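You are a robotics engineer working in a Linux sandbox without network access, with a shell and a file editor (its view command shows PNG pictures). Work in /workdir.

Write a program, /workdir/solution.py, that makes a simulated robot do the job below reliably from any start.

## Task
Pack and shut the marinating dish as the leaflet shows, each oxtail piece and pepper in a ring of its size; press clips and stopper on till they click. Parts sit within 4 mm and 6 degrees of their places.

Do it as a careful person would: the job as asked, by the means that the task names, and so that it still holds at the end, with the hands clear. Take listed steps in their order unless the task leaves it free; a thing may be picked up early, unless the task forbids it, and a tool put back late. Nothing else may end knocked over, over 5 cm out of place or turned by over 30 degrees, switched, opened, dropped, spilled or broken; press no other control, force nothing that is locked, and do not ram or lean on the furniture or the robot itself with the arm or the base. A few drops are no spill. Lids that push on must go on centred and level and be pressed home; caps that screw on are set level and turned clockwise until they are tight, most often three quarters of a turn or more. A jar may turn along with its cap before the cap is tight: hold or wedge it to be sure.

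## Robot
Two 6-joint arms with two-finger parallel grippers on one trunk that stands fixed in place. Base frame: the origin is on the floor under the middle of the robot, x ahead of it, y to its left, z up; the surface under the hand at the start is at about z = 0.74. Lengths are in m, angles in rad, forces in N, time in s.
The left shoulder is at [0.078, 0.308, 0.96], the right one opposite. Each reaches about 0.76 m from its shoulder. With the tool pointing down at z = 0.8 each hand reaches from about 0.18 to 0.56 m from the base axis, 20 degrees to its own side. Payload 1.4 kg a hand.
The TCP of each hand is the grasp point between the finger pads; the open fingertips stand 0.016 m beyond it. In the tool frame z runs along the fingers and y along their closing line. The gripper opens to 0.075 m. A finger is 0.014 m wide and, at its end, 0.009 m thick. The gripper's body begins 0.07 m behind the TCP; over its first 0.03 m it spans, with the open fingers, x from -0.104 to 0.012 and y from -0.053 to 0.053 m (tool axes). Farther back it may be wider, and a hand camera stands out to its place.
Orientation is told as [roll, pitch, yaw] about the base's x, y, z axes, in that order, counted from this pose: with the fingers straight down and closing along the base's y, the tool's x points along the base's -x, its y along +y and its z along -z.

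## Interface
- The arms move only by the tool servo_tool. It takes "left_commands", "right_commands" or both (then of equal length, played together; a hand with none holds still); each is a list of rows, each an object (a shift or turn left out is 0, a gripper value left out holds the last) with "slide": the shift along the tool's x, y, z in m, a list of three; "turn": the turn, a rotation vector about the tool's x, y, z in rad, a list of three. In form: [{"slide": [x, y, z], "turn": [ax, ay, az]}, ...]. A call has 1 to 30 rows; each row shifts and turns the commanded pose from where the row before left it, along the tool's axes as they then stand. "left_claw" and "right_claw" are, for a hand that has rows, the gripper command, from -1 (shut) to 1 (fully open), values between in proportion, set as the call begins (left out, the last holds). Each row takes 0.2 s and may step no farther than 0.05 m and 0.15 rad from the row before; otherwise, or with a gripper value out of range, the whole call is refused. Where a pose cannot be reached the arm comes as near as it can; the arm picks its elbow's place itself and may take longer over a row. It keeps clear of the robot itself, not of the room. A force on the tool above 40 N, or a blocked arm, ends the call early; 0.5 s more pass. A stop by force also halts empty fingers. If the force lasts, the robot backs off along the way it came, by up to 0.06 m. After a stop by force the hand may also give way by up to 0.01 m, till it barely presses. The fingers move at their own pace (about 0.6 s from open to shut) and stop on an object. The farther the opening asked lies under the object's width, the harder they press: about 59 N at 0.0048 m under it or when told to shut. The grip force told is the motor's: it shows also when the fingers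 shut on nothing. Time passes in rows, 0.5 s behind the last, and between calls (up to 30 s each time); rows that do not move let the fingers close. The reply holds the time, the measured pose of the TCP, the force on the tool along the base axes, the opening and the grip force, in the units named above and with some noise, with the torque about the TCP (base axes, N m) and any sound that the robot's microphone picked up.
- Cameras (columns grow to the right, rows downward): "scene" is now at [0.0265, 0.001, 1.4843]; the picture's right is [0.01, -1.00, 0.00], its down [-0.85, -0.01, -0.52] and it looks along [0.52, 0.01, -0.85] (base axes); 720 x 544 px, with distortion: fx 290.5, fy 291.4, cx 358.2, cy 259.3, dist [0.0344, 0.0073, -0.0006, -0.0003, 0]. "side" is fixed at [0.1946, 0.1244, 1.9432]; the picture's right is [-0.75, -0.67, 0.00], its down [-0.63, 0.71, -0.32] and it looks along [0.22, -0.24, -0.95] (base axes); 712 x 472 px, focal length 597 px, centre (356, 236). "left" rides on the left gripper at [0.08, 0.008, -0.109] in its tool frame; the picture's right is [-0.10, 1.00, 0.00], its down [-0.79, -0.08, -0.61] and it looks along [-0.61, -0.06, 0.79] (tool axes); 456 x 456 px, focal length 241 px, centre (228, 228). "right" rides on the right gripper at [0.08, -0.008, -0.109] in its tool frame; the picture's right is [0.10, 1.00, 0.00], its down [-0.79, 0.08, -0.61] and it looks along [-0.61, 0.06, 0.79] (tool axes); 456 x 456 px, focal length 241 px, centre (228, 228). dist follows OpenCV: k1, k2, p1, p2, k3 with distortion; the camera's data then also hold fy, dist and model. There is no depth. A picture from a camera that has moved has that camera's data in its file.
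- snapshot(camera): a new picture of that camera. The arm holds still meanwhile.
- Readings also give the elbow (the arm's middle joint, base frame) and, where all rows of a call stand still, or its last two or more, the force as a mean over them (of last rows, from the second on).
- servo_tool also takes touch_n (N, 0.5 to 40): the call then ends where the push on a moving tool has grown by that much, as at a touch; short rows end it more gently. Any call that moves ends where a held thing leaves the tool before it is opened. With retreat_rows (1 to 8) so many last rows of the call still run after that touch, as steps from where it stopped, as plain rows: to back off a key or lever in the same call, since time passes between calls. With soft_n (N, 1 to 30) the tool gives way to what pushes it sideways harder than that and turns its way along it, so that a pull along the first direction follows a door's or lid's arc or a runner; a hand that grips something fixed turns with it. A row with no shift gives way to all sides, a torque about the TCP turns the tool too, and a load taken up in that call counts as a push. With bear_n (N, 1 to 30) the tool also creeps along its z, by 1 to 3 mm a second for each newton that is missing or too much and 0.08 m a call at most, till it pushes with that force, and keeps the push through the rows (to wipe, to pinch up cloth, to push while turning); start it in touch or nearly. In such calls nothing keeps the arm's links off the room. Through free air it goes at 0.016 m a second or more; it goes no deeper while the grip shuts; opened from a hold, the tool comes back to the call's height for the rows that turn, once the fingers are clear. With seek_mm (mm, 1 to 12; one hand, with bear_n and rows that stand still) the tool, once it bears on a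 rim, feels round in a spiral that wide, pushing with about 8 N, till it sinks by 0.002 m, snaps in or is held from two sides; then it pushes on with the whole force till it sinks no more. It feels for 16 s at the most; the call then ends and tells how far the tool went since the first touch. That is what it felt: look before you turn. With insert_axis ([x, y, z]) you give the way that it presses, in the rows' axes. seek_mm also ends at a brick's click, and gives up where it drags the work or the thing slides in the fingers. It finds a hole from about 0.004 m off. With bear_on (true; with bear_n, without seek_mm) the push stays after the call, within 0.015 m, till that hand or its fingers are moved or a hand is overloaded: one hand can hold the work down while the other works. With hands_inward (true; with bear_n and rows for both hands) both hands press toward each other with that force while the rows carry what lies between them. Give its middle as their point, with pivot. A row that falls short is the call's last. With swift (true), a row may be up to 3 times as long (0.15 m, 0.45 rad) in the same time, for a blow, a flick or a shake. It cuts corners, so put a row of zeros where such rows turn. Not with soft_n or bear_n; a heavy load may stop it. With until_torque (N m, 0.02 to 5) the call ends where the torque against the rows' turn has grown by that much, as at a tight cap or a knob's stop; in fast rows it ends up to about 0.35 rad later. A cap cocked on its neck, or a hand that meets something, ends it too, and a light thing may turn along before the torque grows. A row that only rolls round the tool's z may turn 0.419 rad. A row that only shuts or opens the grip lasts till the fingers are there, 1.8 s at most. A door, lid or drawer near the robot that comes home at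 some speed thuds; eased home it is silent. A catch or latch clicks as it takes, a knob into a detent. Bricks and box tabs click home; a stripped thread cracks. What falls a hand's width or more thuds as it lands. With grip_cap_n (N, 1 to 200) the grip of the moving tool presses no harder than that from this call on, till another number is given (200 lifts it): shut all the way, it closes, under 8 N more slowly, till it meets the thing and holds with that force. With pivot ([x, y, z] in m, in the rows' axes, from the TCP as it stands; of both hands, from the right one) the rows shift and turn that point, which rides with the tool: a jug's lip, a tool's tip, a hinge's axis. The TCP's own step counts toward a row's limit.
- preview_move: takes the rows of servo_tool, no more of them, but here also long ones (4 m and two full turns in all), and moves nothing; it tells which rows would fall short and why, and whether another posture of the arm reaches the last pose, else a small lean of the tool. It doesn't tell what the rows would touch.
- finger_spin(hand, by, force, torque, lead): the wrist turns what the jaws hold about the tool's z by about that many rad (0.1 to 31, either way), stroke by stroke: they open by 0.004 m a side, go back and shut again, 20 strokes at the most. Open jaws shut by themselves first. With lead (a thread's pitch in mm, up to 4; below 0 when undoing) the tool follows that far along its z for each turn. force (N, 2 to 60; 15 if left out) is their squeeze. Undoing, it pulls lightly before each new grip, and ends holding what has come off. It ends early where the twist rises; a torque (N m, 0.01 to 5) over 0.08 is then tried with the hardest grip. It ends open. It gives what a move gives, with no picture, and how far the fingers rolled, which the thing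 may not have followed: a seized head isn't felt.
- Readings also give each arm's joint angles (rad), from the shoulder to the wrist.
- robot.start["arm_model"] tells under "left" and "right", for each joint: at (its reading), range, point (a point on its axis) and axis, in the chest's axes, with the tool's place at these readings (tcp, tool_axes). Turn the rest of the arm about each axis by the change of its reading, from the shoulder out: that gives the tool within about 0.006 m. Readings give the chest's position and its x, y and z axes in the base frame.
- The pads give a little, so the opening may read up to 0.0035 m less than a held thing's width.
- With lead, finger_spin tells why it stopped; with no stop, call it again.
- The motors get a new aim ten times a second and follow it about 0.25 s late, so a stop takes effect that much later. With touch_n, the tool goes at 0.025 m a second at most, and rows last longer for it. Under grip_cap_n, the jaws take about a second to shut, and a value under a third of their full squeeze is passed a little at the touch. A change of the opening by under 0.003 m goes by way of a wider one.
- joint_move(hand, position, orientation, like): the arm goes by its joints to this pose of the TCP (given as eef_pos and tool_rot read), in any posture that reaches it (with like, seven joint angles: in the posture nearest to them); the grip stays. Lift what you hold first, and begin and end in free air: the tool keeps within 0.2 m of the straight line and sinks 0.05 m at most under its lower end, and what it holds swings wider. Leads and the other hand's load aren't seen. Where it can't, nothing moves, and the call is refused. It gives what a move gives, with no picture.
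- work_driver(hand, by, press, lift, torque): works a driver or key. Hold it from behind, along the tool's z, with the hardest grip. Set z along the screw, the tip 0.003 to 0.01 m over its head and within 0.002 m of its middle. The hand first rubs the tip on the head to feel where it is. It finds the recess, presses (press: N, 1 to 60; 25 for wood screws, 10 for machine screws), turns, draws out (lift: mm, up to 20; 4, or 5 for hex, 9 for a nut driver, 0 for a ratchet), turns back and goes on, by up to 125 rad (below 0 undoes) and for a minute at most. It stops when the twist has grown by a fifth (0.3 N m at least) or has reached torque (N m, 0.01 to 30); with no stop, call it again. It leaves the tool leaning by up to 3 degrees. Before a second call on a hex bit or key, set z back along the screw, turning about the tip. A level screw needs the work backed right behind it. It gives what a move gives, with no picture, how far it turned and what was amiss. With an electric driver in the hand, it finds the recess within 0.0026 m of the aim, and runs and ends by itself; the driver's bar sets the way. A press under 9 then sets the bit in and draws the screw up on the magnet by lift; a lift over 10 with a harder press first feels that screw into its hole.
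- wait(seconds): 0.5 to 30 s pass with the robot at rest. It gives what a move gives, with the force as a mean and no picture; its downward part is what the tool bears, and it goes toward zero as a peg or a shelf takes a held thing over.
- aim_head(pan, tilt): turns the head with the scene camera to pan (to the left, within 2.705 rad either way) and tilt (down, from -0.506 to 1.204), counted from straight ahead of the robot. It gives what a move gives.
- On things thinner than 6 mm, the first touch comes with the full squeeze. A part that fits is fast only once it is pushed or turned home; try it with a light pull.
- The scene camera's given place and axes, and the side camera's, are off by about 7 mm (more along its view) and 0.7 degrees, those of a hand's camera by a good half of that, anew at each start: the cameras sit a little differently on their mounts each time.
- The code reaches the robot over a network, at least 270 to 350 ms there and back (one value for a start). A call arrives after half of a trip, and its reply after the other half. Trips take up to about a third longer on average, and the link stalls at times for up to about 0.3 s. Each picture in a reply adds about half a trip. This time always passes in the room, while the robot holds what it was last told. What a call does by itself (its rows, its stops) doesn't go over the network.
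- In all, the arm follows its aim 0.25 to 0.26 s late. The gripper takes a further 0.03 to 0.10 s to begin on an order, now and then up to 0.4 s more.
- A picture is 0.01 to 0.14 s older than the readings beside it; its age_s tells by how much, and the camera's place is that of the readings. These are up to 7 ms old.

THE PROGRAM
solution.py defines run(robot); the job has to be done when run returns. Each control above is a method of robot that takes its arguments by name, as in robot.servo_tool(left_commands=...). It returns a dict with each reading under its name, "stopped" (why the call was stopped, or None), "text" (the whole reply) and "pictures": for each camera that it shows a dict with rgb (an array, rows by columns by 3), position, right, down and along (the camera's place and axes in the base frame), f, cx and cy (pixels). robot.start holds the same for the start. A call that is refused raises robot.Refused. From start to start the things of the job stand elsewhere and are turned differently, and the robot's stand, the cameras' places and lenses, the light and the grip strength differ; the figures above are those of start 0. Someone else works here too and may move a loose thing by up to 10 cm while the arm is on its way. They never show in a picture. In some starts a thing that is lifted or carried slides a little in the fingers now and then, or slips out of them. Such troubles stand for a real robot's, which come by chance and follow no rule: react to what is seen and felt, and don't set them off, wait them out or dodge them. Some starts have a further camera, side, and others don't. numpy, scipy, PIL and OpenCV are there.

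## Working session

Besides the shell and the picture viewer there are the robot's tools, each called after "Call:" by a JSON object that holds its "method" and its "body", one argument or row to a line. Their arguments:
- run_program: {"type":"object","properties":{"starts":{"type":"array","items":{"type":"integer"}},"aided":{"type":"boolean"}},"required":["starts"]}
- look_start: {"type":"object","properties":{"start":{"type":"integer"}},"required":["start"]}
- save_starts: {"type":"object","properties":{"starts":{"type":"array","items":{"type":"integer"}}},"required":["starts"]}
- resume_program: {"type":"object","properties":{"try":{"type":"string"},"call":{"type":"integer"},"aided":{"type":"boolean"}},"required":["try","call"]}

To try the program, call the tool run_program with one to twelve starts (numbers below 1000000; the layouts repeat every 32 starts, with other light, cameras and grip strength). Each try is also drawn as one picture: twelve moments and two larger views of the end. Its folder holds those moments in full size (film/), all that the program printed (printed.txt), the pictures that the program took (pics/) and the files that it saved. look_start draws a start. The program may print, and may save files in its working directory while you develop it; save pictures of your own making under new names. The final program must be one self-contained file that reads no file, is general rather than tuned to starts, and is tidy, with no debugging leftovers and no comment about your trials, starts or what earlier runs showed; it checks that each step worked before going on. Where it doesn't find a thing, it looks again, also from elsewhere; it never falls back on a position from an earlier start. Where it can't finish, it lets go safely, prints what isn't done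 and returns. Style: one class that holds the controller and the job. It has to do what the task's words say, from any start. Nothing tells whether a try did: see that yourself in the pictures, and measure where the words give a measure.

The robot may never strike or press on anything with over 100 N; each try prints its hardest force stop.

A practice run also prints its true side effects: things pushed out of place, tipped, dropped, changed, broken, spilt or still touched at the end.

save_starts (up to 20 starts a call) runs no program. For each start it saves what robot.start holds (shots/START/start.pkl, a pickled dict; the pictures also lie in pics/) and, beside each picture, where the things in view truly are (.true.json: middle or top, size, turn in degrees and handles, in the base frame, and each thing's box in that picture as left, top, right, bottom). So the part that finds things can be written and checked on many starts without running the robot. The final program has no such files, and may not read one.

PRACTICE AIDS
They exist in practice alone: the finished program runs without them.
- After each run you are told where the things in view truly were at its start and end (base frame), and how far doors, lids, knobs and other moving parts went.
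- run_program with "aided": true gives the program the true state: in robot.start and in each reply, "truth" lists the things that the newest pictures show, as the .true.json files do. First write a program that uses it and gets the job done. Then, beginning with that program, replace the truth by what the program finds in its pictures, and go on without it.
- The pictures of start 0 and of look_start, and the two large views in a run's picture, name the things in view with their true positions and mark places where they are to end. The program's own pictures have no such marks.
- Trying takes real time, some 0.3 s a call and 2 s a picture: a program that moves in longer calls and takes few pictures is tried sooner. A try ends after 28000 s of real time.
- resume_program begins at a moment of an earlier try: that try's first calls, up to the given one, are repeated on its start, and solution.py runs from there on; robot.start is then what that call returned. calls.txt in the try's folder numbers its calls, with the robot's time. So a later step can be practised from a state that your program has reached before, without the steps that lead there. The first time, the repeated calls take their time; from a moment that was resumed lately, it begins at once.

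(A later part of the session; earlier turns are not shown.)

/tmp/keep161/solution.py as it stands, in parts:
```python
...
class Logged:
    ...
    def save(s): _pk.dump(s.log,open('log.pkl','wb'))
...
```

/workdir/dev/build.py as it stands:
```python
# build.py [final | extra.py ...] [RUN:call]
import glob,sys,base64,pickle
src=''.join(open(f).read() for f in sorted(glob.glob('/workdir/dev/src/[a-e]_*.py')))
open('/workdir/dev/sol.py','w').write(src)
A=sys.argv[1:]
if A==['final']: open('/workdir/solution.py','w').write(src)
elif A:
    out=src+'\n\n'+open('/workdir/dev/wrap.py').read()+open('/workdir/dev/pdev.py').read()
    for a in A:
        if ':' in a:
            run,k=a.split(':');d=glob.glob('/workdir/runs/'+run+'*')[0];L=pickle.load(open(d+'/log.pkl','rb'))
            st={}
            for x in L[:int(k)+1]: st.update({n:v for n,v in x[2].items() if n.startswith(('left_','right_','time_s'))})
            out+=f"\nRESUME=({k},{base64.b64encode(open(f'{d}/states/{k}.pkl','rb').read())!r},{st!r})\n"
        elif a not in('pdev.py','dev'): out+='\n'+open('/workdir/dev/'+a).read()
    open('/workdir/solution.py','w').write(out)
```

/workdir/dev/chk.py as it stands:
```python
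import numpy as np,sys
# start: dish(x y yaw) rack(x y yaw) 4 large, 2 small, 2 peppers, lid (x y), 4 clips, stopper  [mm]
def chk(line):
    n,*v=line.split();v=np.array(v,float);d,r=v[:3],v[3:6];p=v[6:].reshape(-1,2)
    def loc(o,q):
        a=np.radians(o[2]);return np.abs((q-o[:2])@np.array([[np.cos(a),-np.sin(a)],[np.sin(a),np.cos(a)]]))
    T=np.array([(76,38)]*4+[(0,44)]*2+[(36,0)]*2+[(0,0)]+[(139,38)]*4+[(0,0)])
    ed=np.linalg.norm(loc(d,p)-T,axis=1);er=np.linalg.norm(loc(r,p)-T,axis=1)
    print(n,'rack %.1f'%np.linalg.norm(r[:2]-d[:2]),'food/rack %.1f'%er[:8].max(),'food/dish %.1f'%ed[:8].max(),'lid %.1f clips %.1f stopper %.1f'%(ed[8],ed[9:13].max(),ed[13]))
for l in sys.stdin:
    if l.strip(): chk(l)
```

View /workdir/runs/057_start1018/film.png

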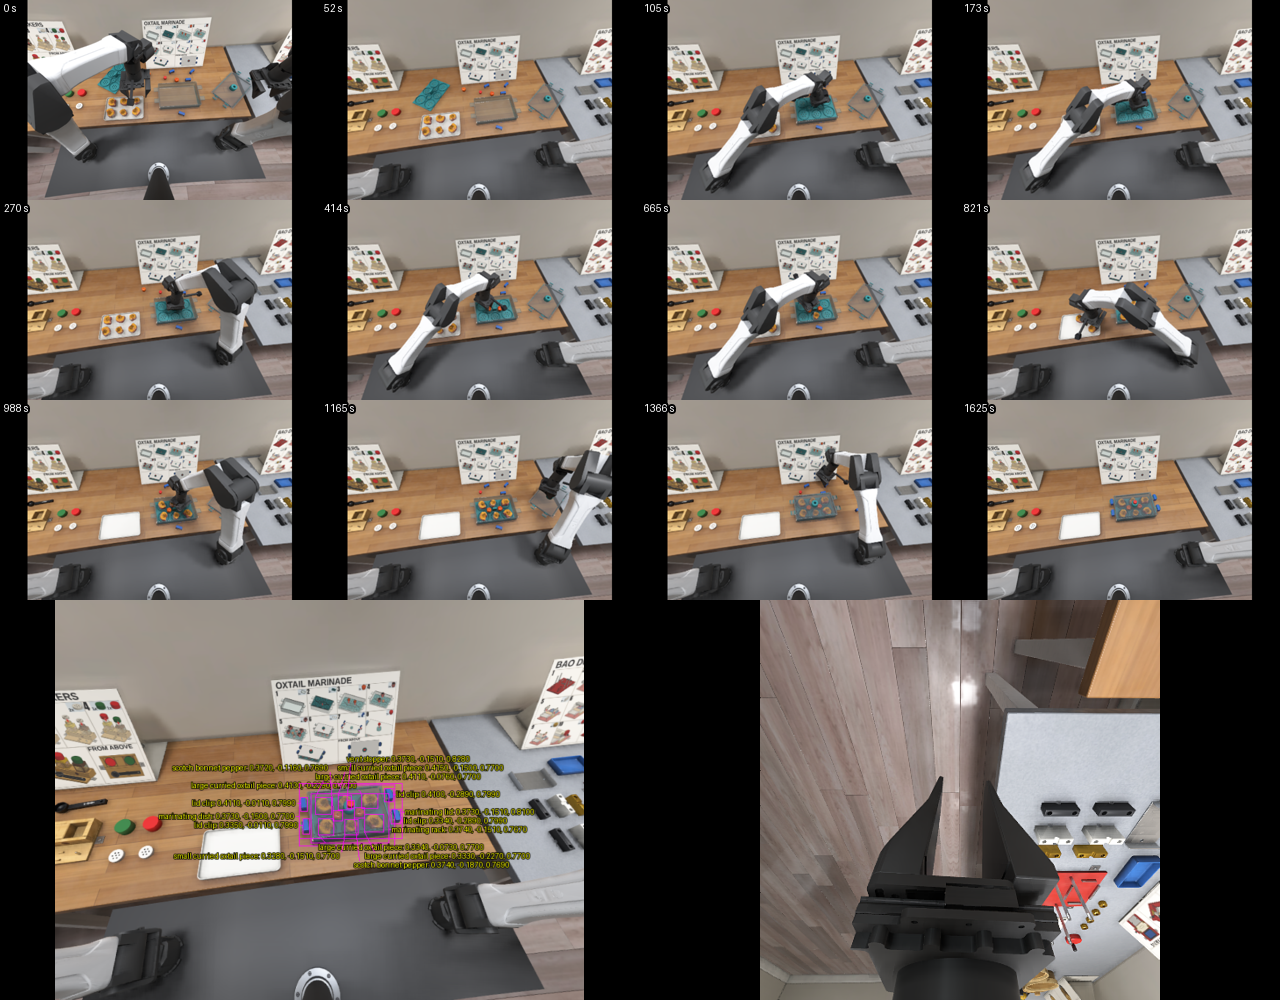

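```bash
cd /workdir/dev; python chk.py <<'E'
1012 366 -102 -94 366 -103 -94 323 -176 332 -25 400 -183 409 -29 322 -100 411 -106 363 -141 370 -66 366 -102 337 39 413 34 319 -239 395 -244 366 -102
1013 295 -100 -91 297 -101 -90 258 -176 260 -24 335 -178 334 -25 252 -100 340 -101 296 -136 297 -63 295 -100 334 39 256 -239 258 39 332 -239 295 -100
1014 456 -200 -90 458 -198 90 494 -124 494 -276 419 -276 418 -122 414 -199 500 -198 458 -235 457 -162 456 -200 417 -339 418 -61 494 -61 493 -339 456 -200
1015 379 -91 -93 379 -90 -93 338 -166 346 -12 415 -169 424 -19 334 -87 424 -93 379 -55 378 -127 380 -91 410 -232 349 50 334 -228 425 46 380 -91
1016 359 -103 -87 359 -101 93 317 -29 323 -180 401 -176 391 -26 315 -105 403 -101 361 -138 357 -66 359 -103 328 -243 390 38 314 34 404 -240 359 -103
1017 381 -199 -90 383 -199 90 344 -276 344 -123 419 -275 421 -125 427 -200 339 -198 383 -235 382 -162 382 -199 420 -60 344 -60 343 -338 419 -338 382 -199
1018 373 -150 -90 374 -151 -90 334 -73 413 -229 333 -227 411 -76 328 -151 415 -150 372 -116 374 -187 373 -151 411 -11 335 -11 334 -289 410 -289 373 -151
1019 406 -201 -90 406 -201 -90 366 -278 442 -276 444 -126 368 -124 362 -200 448 -201 407 -236 405 -164 406 -201 444 -62 443 -340 368 -62 367 -340 406 -201
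1020 412 -234 -87 411 -235 -88 445 -157 377 -313 369 -160 453 -309 455 -234 368 -238 413 -272 409 -199 412 -235 456 -372 367 -97 380 -375 443 -94 412 -235
1021 354 -88 -89 353 -89 91 314 -12 393 -164 316 -166 389 -12 311 -89 399 -88 354 -52 355 -125 354 -88 395 -227 389 51 319 -228 313 50 354 -88
1022 285 -165 -75 285 -166 -75 341 -230 229 -102 269 -249 301 -82 243 -176 328 -153 297 -200 276 -132 286 -166 285 -21 358 -289 212 -41 285 -309 286 -166
1023 405 -201 -90 405 -200 90 367 -124 442 -277 366 -276 443 -124 449 -201 363 -200 406 -238 406 -165 405 -200 443 -340 367 -340 368 -62 444 -62 405 -200
E
cd ../runs; grep -n -iE "stop|block|force" 057_start1017/calls.txt | head; grep -c . 057_start1017/calls.txt; ls 057_start1017/film | head -20; cmp 057_start1017/solution.py ../solution.py && echo same
python - <<'E'
from PIL import Image
import glob
ds=sorted(glob.glob('/workdir/runs/057_*'))
W=Image.new('RGB',(4*400,3*300))
for i,d in enumerate(ds):
    f=sorted(glob.glob(d+'/film/*'))
    im=Image.open(d+'/film.png').crop((0,600,640,1000))
    s=[x for x in sorted(glob.glob(d+'/pics/*scene*.png'))]
    last=[x for x in f if 'end' not in x][-1]
    im=Image.open(last).convert('RGB');w,h=im.size
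    W.paste(im.crop((int(w*.22),int(h*.2),int(w*.85),int(h*.8))).resize((400,300),Image.LANCZOS),(i%4*400,i//4*300))
print(f);W.save('/workdir/dev/img/end057.png')
E
```

```text
1012 rack 1.0 food/rack 2.1 food/dish 3.1 lid 0.0 clips 1.2 stopper 0.0
1013 rack 2.2 food/rack 2.0 food/dish 3.6 lid 0.0 clips 1.6 stopper 0.0
1014 rack 2.8 food/rack 2.8 food/dish 2.2 lid 0.0 clips 1.0 stopper 0.0
1015 rack 1.0 food/rack 4.2 food/dish 3.6 lid 1.0 clips 0.8 stopper 1.0
1016 rack 2.0 food/rack 3.5 food/dish 2.2 lid 0.0 clips 0.9 stopper 0.0
1017 rack 2.0 food/rack 2.0 food/dish 2.8 lid 1.0 clips 1.0 stopper 1.0
1018 rack 1.4 food/rack 3.2 food/dish 3.6 lid 1.0 clips 1.0 stopper 1.0
1019 rack 0.0 food/rack 2.2 food/dish 2.2 lid 0.0 clips 1.0 stopper 0.0
1020 rack 1.4 food/rack 1.8 food/dish 2.5 lid 1.0 clips 1.7 stopper 1.0
1021 rack 1.4 food/rack 2.1 food/dish 1.9 lid 0.0 clips 0.9 stopper 0.0
1022 rack 1.0 food/rack 2.8 food/dish 2.7 lid 1.4 clips 0.7 stopper 1.4
1023 rack 1.0 food/rack 2.2 food/dish 2.2 lid 1.0 clips 1.0 stopper 1.0
586
00_0s.png
01_49s.png
02_89s.png
03_151s.png
04_227s.png
05_355s.png
06_473s.png
07_651s.png
08_792s.png
09_977s.png
10_1107s.png
11_1364s.png
same
['/workdir/runs/057_start1023/film/00_0s.png', '/workdir/runs/057_start1023/film/01_51s.png', '/workdir/runs/057_start1023/film/02_107s.png', '/workdir/runs/057_start1023/film/03_163s.png', '/workdir/runs/057_start1023/film/04_259s.png', '/workdir/runs/057_start1023/film/05_387s.png', '/workdir/runs/057_start1023/film/06_597s.png', '/workdir/runs/057_start1023/film/07_713s.png', '/workdir/runs/057_start1023/film/08_884s.png', '/workdir/runs/057_start1023/film/09_1070s.png', '/workdir/runs/057_start1023/film/10_1379s.png', '/workdir/runs/057_start1023/film/11_1606s.png']
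```

View /workdir/dev/img/end057.png

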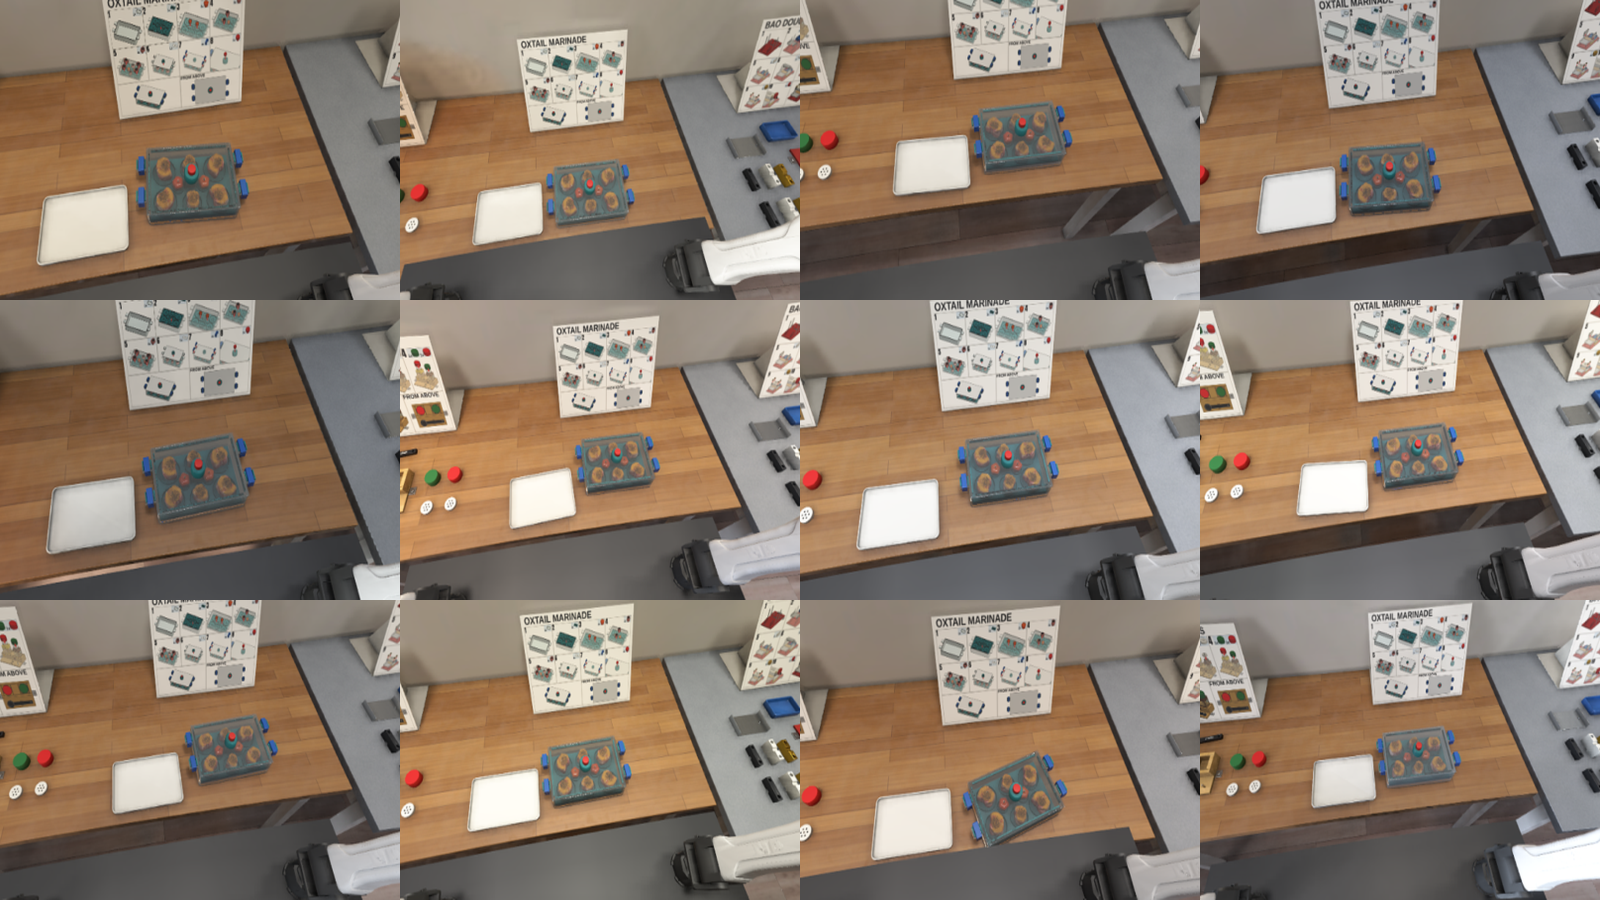

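```bash
cd /workdir/dev; python build.py p24.py
```

```text
(no output)
```

Call:
{"method": "run_program", "body": {
  "starts": [173,169,178,179],
  "aided": true
}}

```text
start 173: the program ran to its end; ended at 1478 s after 579 calls; force stops 0; side effects: none; picture: runs/058_start173/film.png
truly, at the start (base frame, m): marinating dish middle [0.354, -0.221, 0.77], turned -91.0 degrees; marinating rack middle [0.507, 0.127, 0.761], turned -91.0 degrees; large curried oxtail piece middle [0.298, 0.285, 0.757], turned -85.0 degrees; large curried oxtail piece middle [0.354, 0.082, 0.761], turned -1.0 degrees; large curried oxtail piece middle [0.289, 0.005, 0.761], turned 66.0 degrees; large curried oxtail piece middle [0.339, 0.158, 0.761], turned -85.0 degrees; small curried oxtail piece middle [0.423, 0.29, 0.757], turned 159.0 degrees; small curried oxtail piece middle [0.357, 0.006, 0.761], turned -1.0 degrees; scotch bonnet pepper middle [0.491, -0.236, 0.756], turned -56.0 degrees; scotch bonnet pepper middle [0.504, -0.064, 0.756], turned -133.0 degrees; marinating lid middle [0.339, -0.573, 0.757], turned 9.0 degrees; lid clip middle [0.563, -0.201, 0.751], turned -9.0 degrees; lid clip middle [0.439, -0.423, 0.751], turned 16.0 degrees; lid clip middle [0.237, -0.121, 0.751], turned -15.0 degrees; lid clip middle [0.529, -0.385, 0.751], turned 148.0 degrees; vent stopper middle [0.557, -0.105, 0.752], turned 165.0 degrees
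truly, at the end (base frame, m): marinating dish middle [0.355, -0.221, 0.77], turned -91.0 degrees; marinating rack middle [0.356, -0.221, 0.767], turned -92.0 degrees; large curried oxtail piece middle [0.396, -0.147, 0.77], turned 16.0 degrees; large curried oxtail piece middle [0.39, -0.298, 0.77], turned 24.0 degrees; large curried oxtail piece middle [0.32, -0.145, 0.77], turned -116.0 degrees; large curried oxtail piece middle [0.317, -0.298, 0.77], turned 125.0 degrees; small curried oxtail piece middle [0.312, -0.219, 0.77], turned 93.0 degrees; small curried oxtail piece middle [0.399, -0.222, 0.77], turned -93.0 degrees; scotch bonnet pepper middle [0.357, -0.184, 0.769], turned 86.0 degrees; scotch bonnet pepper middle [0.355, -0.256, 0.769], turned 178.0 degrees; marinating lid middle [0.339, -0.573, 0.757], turned 9.0 degrees; lid clip middle [0.563, -0.201, 0.751], turned -9.0 degrees; lid clip middle [0.439, -0.423, 0.751], turned 16.0 degrees; lid clip middle [0.237, -0.121, 0.751], turned -15.0 degrees; lid clip middle [0.529, -0.385, 0.751], turned 148.0 degrees; vent stopper middle [0.557, -0.105, 0.752], turned 165.0 degrees
Setback: the rack was moved while the left hand looked at it
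Setback: dev topple
Setback: dev topple
Not done: 1 x lid, 4 x clip, 1 x stopper

start 169: the program ran to its end; ended at 1330 s after 488 calls; force stops 0; side effects: none; picture: runs/058_start169/film.png
truly, at the start (base frame, m): marinating dish middle [0.375, -0.069, 0.77], turned -94.0 degrees; marinating rack middle [0.556, 0.326, 0.761], turned -75.0 degrees; large curried oxtail piece middle [0.337, 0.309, 0.761], turned -100.0 degrees; large curried oxtail piece middle [0.381, 0.237, 0.761], turned -3.0 degrees; large curried oxtail piece middle [0.314, 0.162, 0.761], turned 64.0 degrees; large curried oxtail piece middle [0.375, 0.432, 0.757], turned -126.0 degrees; small curried oxtail piece middle [0.269, 0.44, 0.757], turned -162.0 degrees; small curried oxtail piece middle [0.381, 0.162, 0.761], turned -3.0 degrees; scotch bonnet pepper middle [0.596, -0.048, 0.756], turned -72.0 degrees; scotch bonnet pepper middle [0.573, 0.135, 0.756], turned -151.0 degrees; marinating lid middle [0.453, -0.333, 0.757], turned 1.0 degrees; lid clip middle [0.507, -0.059, 0.751], turned 47.0 degrees; lid clip middle [0.494, 0.139, 0.751], turned 21.0 degrees; lid clip middle [0.517, -0.184, 0.751], turned -171.0 degrees; lid clip middle [0.563, -0.132, 0.751], turned -131.0 degrees; vent stopper middle [0.587, -0.189, 0.752], turned -149.0 degrees
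truly, at the end (base frame, m): marinating dish middle [0.373, -0.068, 0.77], turned -94.0 degrees; marinating rack middle [0.371, -0.069, 0.767], turned 86.0 degrees; large curried oxtail piece middle [0.33, -0.141, 0.77], turned 165.0 degrees; large curried oxtail piece middle [0.415, 0.003, 0.77], turned 149.0 degrees; large curried oxtail piece middle [0.406, -0.148, 0.77], turned -115.0 degrees; large curried oxtail piece middle [0.339, 0.011, 0.77], turned -101.0 degrees; small curried oxtail piece middle [0.327, -0.066, 0.77], turned -130.0 degrees; small curried oxtail piece middle [0.416, -0.072, 0.77], turned 66.0 degrees; scotch bonnet pepper middle [0.368, -0.105, 0.769], turned -128.0 degrees; scotch bonnet pepper middle [0.375, -0.033, 0.769], turned -4.0 degrees; marinating lid middle [0.453, -0.333, 0.757], turned 1.0 degrees; lid clip middle [0.507, -0.059, 0.751], turned 47.0 degrees; lid clip middle [0.494, 0.139, 0.751], turned 21.0 degrees; lid clip middle [0.517, -0.184, 0.751], turned -171.0 degrees; lid clip middle [0.563, -0.132, 0.751], turned -131.0 degrees; vent stopper middle [0.587, -0.189, 0.752], turned -149.0 degrees
Setback: dev topple
Setback: the small oxtail is not where it was seen
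Setback: dev topple
Not done: 1 x lid, 4 x clip, 1 x stopper

start 178: the program ran to its end; ended at 1517 s after 596 calls; force stops 0; side effects: none; picture: runs/058_start178/film.png
truly, at the start (base frame, m): marinating dish middle [0.396, -0.207, 0.77], turned -94.0 degrees; marinating rack middle [0.615, 0.191, 0.761], turned 102.0 degrees; large curried oxtail piece middle [0.482, -0.006, 0.757], turned -95.0 degrees; large curried oxtail piece middle [0.398, 0.135, 0.761], turned 32.0 degrees; large curried oxtail piece middle [0.344, 0.023, 0.761], turned 64.0 degrees; large curried oxtail piece middle [0.336, 0.308, 0.757], turned 40.0 degrees; small curried oxtail piece middle [0.474, 0.281, 0.757], turned -10.0 degrees; small curried oxtail piece middle [0.412, 0.022, 0.761], turned -3.0 degrees; scotch bonnet pepper middle [0.572, -0.13, 0.756], turned -28.0 degrees; scotch bonnet pepper middle [0.567, -0.029, 0.756], turned 23.0 degrees; marinating lid middle [0.46, -0.49, 0.757], turned -1.0 degrees; lid clip middle [0.593, -0.265, 0.751], turned 161.0 degrees; lid clip middle [0.524, -0.188, 0.751], turned -179.0 degrees; lid clip middle [0.532, -0.303, 0.751], turned 134.0 degrees; lid clip middle [0.522, -0.36, 0.751], turned -20.0 degrees; vent stopper middle [0.522, -0.081, 0.752], turned -102.0 degrees
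truly, at the end (base frame, m): marinating dish middle [0.396, -0.206, 0.77], turned -94.0 degrees; marinating rack middle [0.396, -0.206, 0.767], turned 86.0 degrees; large curried oxtail piece middle [0.428, -0.284, 0.77], turned -87.0 degrees; large curried oxtail piece middle [0.363, -0.125, 0.77], turned 75.0 degrees; large curried oxtail piece middle [0.439, -0.133, 0.77], turned 30.0 degrees; large curried oxtail piece middle [0.353, -0.281, 0.77], turned -52.0 degrees; small curried oxtail piece middle [0.353, -0.202, 0.77], turned -81.0 degrees; small curried oxtail piece middle [0.442, -0.209, 0.77], turned 67.0 degrees; scotch bonnet pepper middle [0.394, -0.241, 0.769], turned 149.0 degrees; scotch bonnet pepper middle [0.399, -0.171, 0.769], turned 28.0 degrees; marinating lid middle [0.46, -0.49, 0.757], turned -1.0 degrees; lid clip middle [0.593, -0.265, 0.751], turned 161.0 degrees; lid clip middle [0.524, -0.188, 0.751], turned -179.0 degrees; lid clip middle [0.532, -0.303, 0.751], turned 134.0 degrees; lid clip middle [0.522, -0.36, 0.751], turned -20.0 degrees; vent stopper middle [0.522, -0.081, 0.752], turned -102.0 degrees
Setback: dev topple
Setback: dev topple
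Not done: 1 x lid, 4 x clip, 1 x stopper

start 179: the program ran to its end; ended at 1262 s after 489 calls; force stops 0; side effects: none; picture: runs/058_start179/film.png
truly, at the start (base frame, m): marinating dish middle [0.313, -0.17, 0.77], turned -92.0 degrees; marinating rack middle [0.596, 0.209, 0.761], turned -168.0 degrees; large curried oxtail piece middle [0.274, 0.334, 0.757], turned 116.0 degrees; large curried oxtail piece middle [0.389, 0.211, 0.761], turned -176.0 degrees; large curried oxtail piece middle [0.276, 0.069, 0.761], turned 51.0 degrees; large curried oxtail piece middle [0.309, 0.216, 0.761], turned 118.0 degrees; small curried oxtail piece middle [0.289, 0.144, 0.761], turned -83.0 degrees; small curried oxtail piece middle [0.342, 0.053, 0.761], turned -16.0 degrees; scotch bonnet pepper middle [0.433, -0.064, 0.756], turned 179.0 degrees; scotch bonnet pepper middle [0.477, -0.003, 0.756], turned -41.0 degrees; marinating lid middle [0.436, -0.478, 0.757], turned -2.0 degrees; lid clip middle [0.491, -0.072, 0.751], turned -147.0 degrees; lid clip middle [0.505, -0.173, 0.751], turned 62.0 degrees; lid clip middle [0.473, -0.255, 0.751], turned -20.0 degrees; lid clip middle [0.516, -0.292, 0.751], turned -170.0 degrees; vent stopper middle [0.549, -0.024, 0.752], turned 151.0 degrees
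truly, at the end (base frame, m): marinating dish middle [0.313, -0.17, 0.77], turned -92.0 degrees; marinating rack middle [0.314, -0.17, 0.767], turned 88.0 degrees; large curried oxtail piece middle [0.353, -0.094, 0.77], turned -53.0 degrees; large curried oxtail piece middle [0.278, -0.093, 0.77], turned -131.0 degrees; large curried oxtail piece middle [0.273, -0.245, 0.77], turned 133.0 degrees; large curried oxtail piece middle [0.349, -0.247, 0.77], turned 106.0 degrees; small curried oxtail piece middle [0.267, -0.169, 0.77], turned 174.0 degrees; small curried oxtail piece middle [0.357, -0.172, 0.77], turned 27.0 degrees; scotch bonnet pepper middle [0.313, -0.133, 0.769], turned -80.0 degrees; scotch bonnet pepper middle [0.313, -0.205, 0.769], turned -108.0 degrees; marinating lid middle [0.436, -0.478, 0.757], turned -2.0 degrees; lid clip middle [0.491, -0.072, 0.751], turned -147.0 degrees; lid clip middle [0.505, -0.173, 0.751], turned 62.0 degrees; lid clip middle [0.473, -0.255, 0.751], turned -20.0 degrees; lid clip middle [0.516, -0.292, 0.751], turned -170.0 degrees; vent stopper middle [0.549, -0.024, 0.752], turned 151.0 degrees
Setback: dev topple
Setback: the left hand was stopped on its way
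Not done: 1 x lid, 4 x clip, 1 x stopper
```

```bash
cd /workdir/dev; cp final_v15.py ../solution.py; for d in ../runs/058_*; do echo $d; grep -E "STATE|TUMBLE|SETBACK|RESULT|!!" $d/notes.txt | cut -c1-170 | head -30; done
```

```text
../runs/058_start169
164 436s TUMBLE [370.3 156.1 744.0] yaw -141  left cost 8.7 face 180 tilt 48 last lean 30 [484.0 407.0 773.7] cpu 0.2
166 442s TUMBLE [364.5 154.0 744.0] yaw -141  left cost 9.7 face 180 tilt 42 last lean 30 [484.0 407.0 773.7] cpu 0.2
184 496s STATE 6 sm[486.0 418.0 758.0]y-179t90
184 496s SETBACK dev topple
194 523s SETBACK the small oxtail is not where it was seen
200 541s TUMBLE [467.7 415.0 740.0] yaw -90 sm[486.0 418.0 758.0]y-179t90 left cost 7.0 face 180 tilt 48 last lean 30 [484.0 407.0 773.7] cpu 0.2
331 891s TUMBLE [323.3 302.6 744.0] yaw -4  left cost 12.9 face 15 tilt -22 last lean 54 [476.2 329.9 770.9] cpu 0.2
333 896s TUMBLE [319.7 301.4 744.0] yaw -4  left cost 12.5 face 0 tilt -8 last lean 54 [478.3 417.7 770.9] cpu 0.2
355 962s STATE 6 la[503.0 430.0 764.0]y-143t87
355 962s SETBACK dev topple
362 982s TUMBLE [487.1 419.0 740.0] yaw 130 la[503.0 430.0 764.0]y-143t87 left cost 7.5 face 0 tilt -30 last lean 48 [478.7 417.3 771.7] cpu 0.3
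487 1323s RESULT 
../runs/058_start173
19 49s SETBACK the rack was moved while the left hand looked at it
175 437s TUMBLE [351.6 1.3 744.0] yaw 66  left cost 9.5 face 180 tilt 48 last lean 30 [482.7 199.2 773.7] cpu 0.2
177 444s TUMBLE [343.4 -2.3 744.0] yaw 66  left cost 12.0 face 165 tilt 48 last lean 30 [452.0 199.0 773.7] cpu 0.2
201 512s STATE 5 sm[456.0 211.0 756.0]y-16t94
201 512s SETBACK dev topple
209 534s TUMBLE [442.9 205.9 740.0] yaw -90 sm[456.0 211.0 756.0]y-16t94 left cost 7.8 face 0 tilt -22 last lean 54 [481.9 211.8 770.9] cpu 0.2
406 1030s TUMBLE [288.9 275.6 740.0] yaw -88  left cost 10.2 face 180 tilt 30 last lean 30 [468.0 257.0 773.7] cpu 0.2
408 1036s TUMBLE [280.4 276.7 740.0] yaw -88  left cost 10.2 face 180 tilt 30 last lean 30 [452.0 279.0 773.7] cpu 0.2
429 1094s STATE 5 la[462.0 282.0 761.0]y178t91
429 1094s SETBACK dev topple
437 1118s TUMBLE [446.9 275.8 740.0] yaw -90 la[462.0 282.0 761.0]y178t91 left cost 6.9 face 0 tilt -30 last lean 48 [445.6 287.7 771.7] cpu 0.2
577 1469s RESULT 
../runs/058_start178
178 443s TUMBLE [419.9 26.3 744.0] yaw -7  left cost 13.4 face 0 tilt -8 last lean 54 [428.2 350.1 770.9] cpu 0.2
180 450s TUMBLE [420.3 28.4 744.0] yaw -7  left cost 13.3 face 0 tilt -8 last lean 54 [428.2 350.1 770.9] cpu 0.2
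202 512s STATE 5 sm[424.0 338.0 756.0]y-106t94
202 512s SETBACK dev topple
209 529s TUMBLE [427.6 342.9 740.0] yaw 180 sm[424.0 338.0 756.0]y-106t94 left cost 8.7 face 180 tilt 54 last lean 22 [407.6 365.0 774.3] cpu 0.2
364 911s TUMBLE [341.3 315.3 740.0] yaw 153  left cost 7.6 face 180 tilt 48 last lean 30 [420.0 305.0 773.7] cpu 0.2
366 918s TUMBLE [338.7 313.9 740.0] yaw 153  left cost 7.7 face 180 tilt 42 last lean 30 [360.3 334.5 773.7] cpu 0.2
388 979s STATE 5 la[340.0 344.0 761.0]y127t88
388 979s SETBACK dev topple
395 998s TUMBLE [341.0 348.3 740.0] yaw 45 la[340.0 344.0 761.0]y127t88 left cost 30.4 face 270 tilt 0 last lean 0 [484.0 316.0 775.0] cpu 0.2
421 1073s TUMBLE [482.9 311.6 740.0] yaw 15 la[480.0 306.0 761.0]y98t88 left cost 10.3 face 0 tilt -15 last lean 54 [477.0 320.0 770.9] cpu 0.2
595 1512s RESULT 
../runs/058_start179
136 354s TUMBLE [289.1 148.1 744.0] yaw -84  left cost 12.2 face 0 tilt -8 last lean 54 [460.2 382.1 770.9] cpu 0.2
138 360s TUMBLE [286.5 148.3 744.0] yaw -84  left cost 12.0 face 0 tilt -8 last lean 54 [445.0 352.0 770.9] cpu 0.2
159 423s STATE 5 sm[444.0 341.0 756.0]y-121t94
159 423s SETBACK dev topple
166 443s TUMBLE [443.2 343.7 740.0] yaw 165 sm[444.0 341.0 756.0]y-121t94 left cost 7.6 face 180 tilt 42 last lean 30 [466.7 320.8 773.7] cpu 0.2
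329 860s TUMBLE [307.9 221.0 744.0] yaw -23  left cost 9.1 face 0 tilt -22 last lean 54 [445.0 352.0 770.9] cpu 0.1
331 866s TUMBLE [306.2 219.3 744.0] yaw -23  left cost 9.2 face 0 tilt -22 last lean 54 [413.0 352.0 770.9] cpu 0.2
338 883s   !!  stopped in row 8 (left hand): the held thing left the tool; the commanded pose is now the measured one
338 883s SETBACK the left hand was stopped on its way
488 1256s RESULT 
```

```bash
cd /workdir; cmp solution.py runs/057_start1012/solution.py && echo "identical to the tested file"; grep -nEi "truth|pickle|probe|trial|earlier run|start [0-9]|debug|imwrite" solution.py; grep -n "print(" solution.py; grep -n "was stopped on its way\|does not come up\|does not get down\|met something on its way" -B4 solution.py | cut -c1-150; ls runs/057_start1017/pics | wc -l; ls runs/057_start1017/pics | head -6; grep -c . runs/057_start1017/calls.txt; grep -vE "s (snapshot|servo_tool)$" runs/057_start1017/calls.txt | head
```

```text
identical to the tested file
2238:            print("Setback:", *setback.args[:1])
2253:        print("Not done: " + missing if missing else "The dish is packed and shut.")
933-    def lower(self, hand, goal, heights, **options):
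934-        """Sink slowly to these heights over the goal; each stage takes out the miss of the one before."""
935-        for height in heights:
936-            if not self.straight(hand, shift(z=height) @ goal, 0.007, **options):
937:                raise Setback("the " + hand + " hand met something on its way down")
--
1027-        if best is None or most < -0.012:
1028-            self.shunned.append((hand, goal))
1029-            raise Setback("no free way for the " + hand + " hand")
1030-        if not self.glide(hand, best, 0.03 if arm.holds else 0.042, end_lag=0, gap=gap):
1031:            raise Setback("the " + hand + " hand was stopped on its way")
--
1700-                self.lower(hand, aim, (height + 0.009,), end_lag=free)
1701-                aim = self.sidestep(hand, aim, [thing])
1702-                height = self.lower(hand, aim, (height + 0.004, 0))
1703-        if height > 0.006:
1704:            raise Setback("the hand does not get down to the " + thing.kind.name)
--
1725-        return poses[(self.strain(hand, poses, 0.0) + leans / DEG).argmin()]
1726-
1727-    def lift(self, hand, height):
1728-        if not self.straight(hand, self.risen(hand, self.tool(hand), height)):
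1729:            raise Setback("the " + hand + " hand does not come up")
272
000_left.json
000_left.png
000_right.json
000_right.png
000_scene.json
000_scene.png
586
3 10.5 s aim_head
```

View /workdir/runs/057_start1017/film.png

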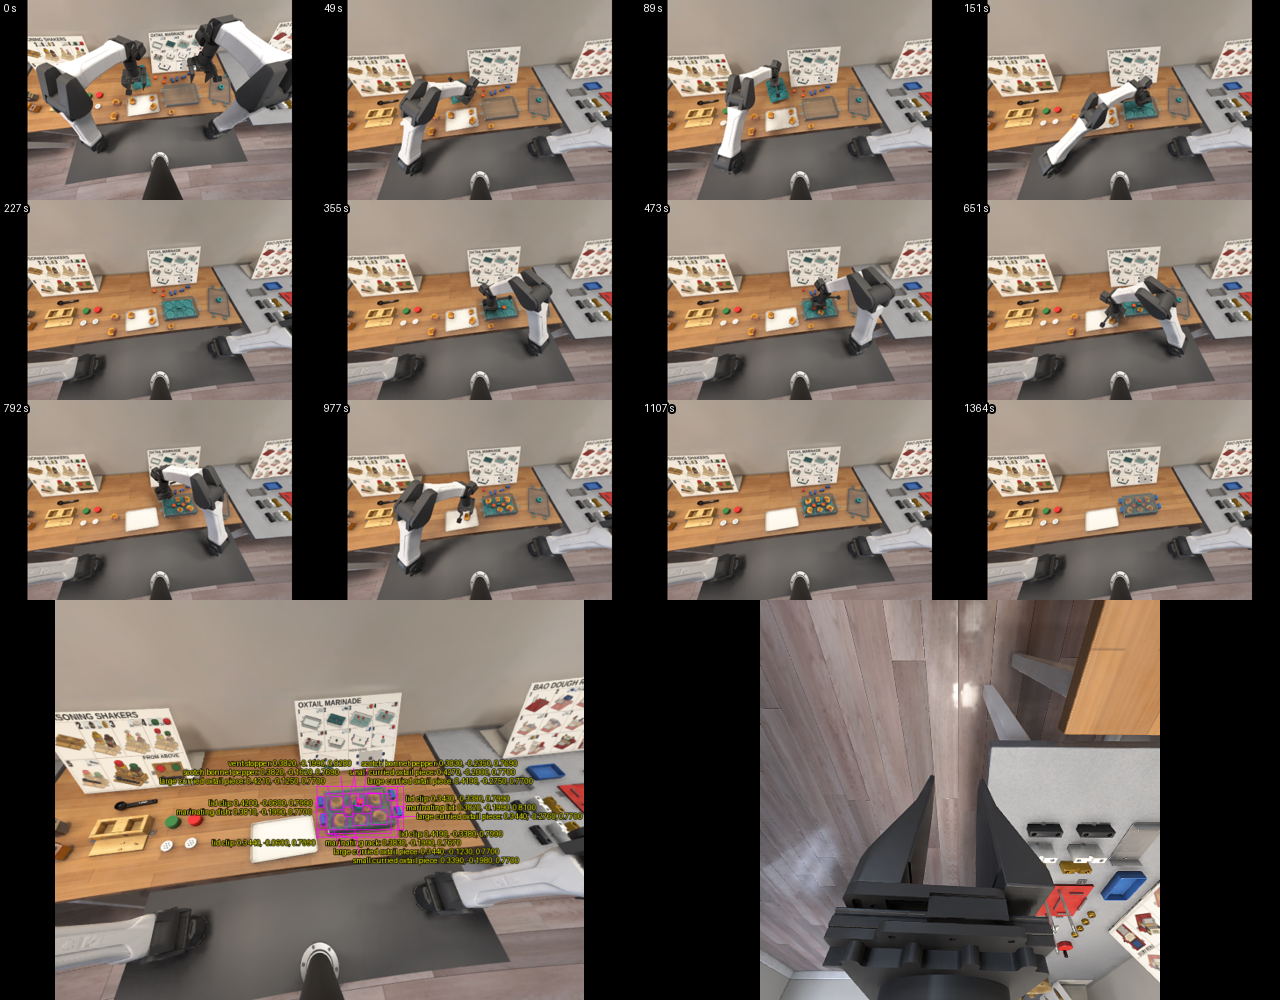

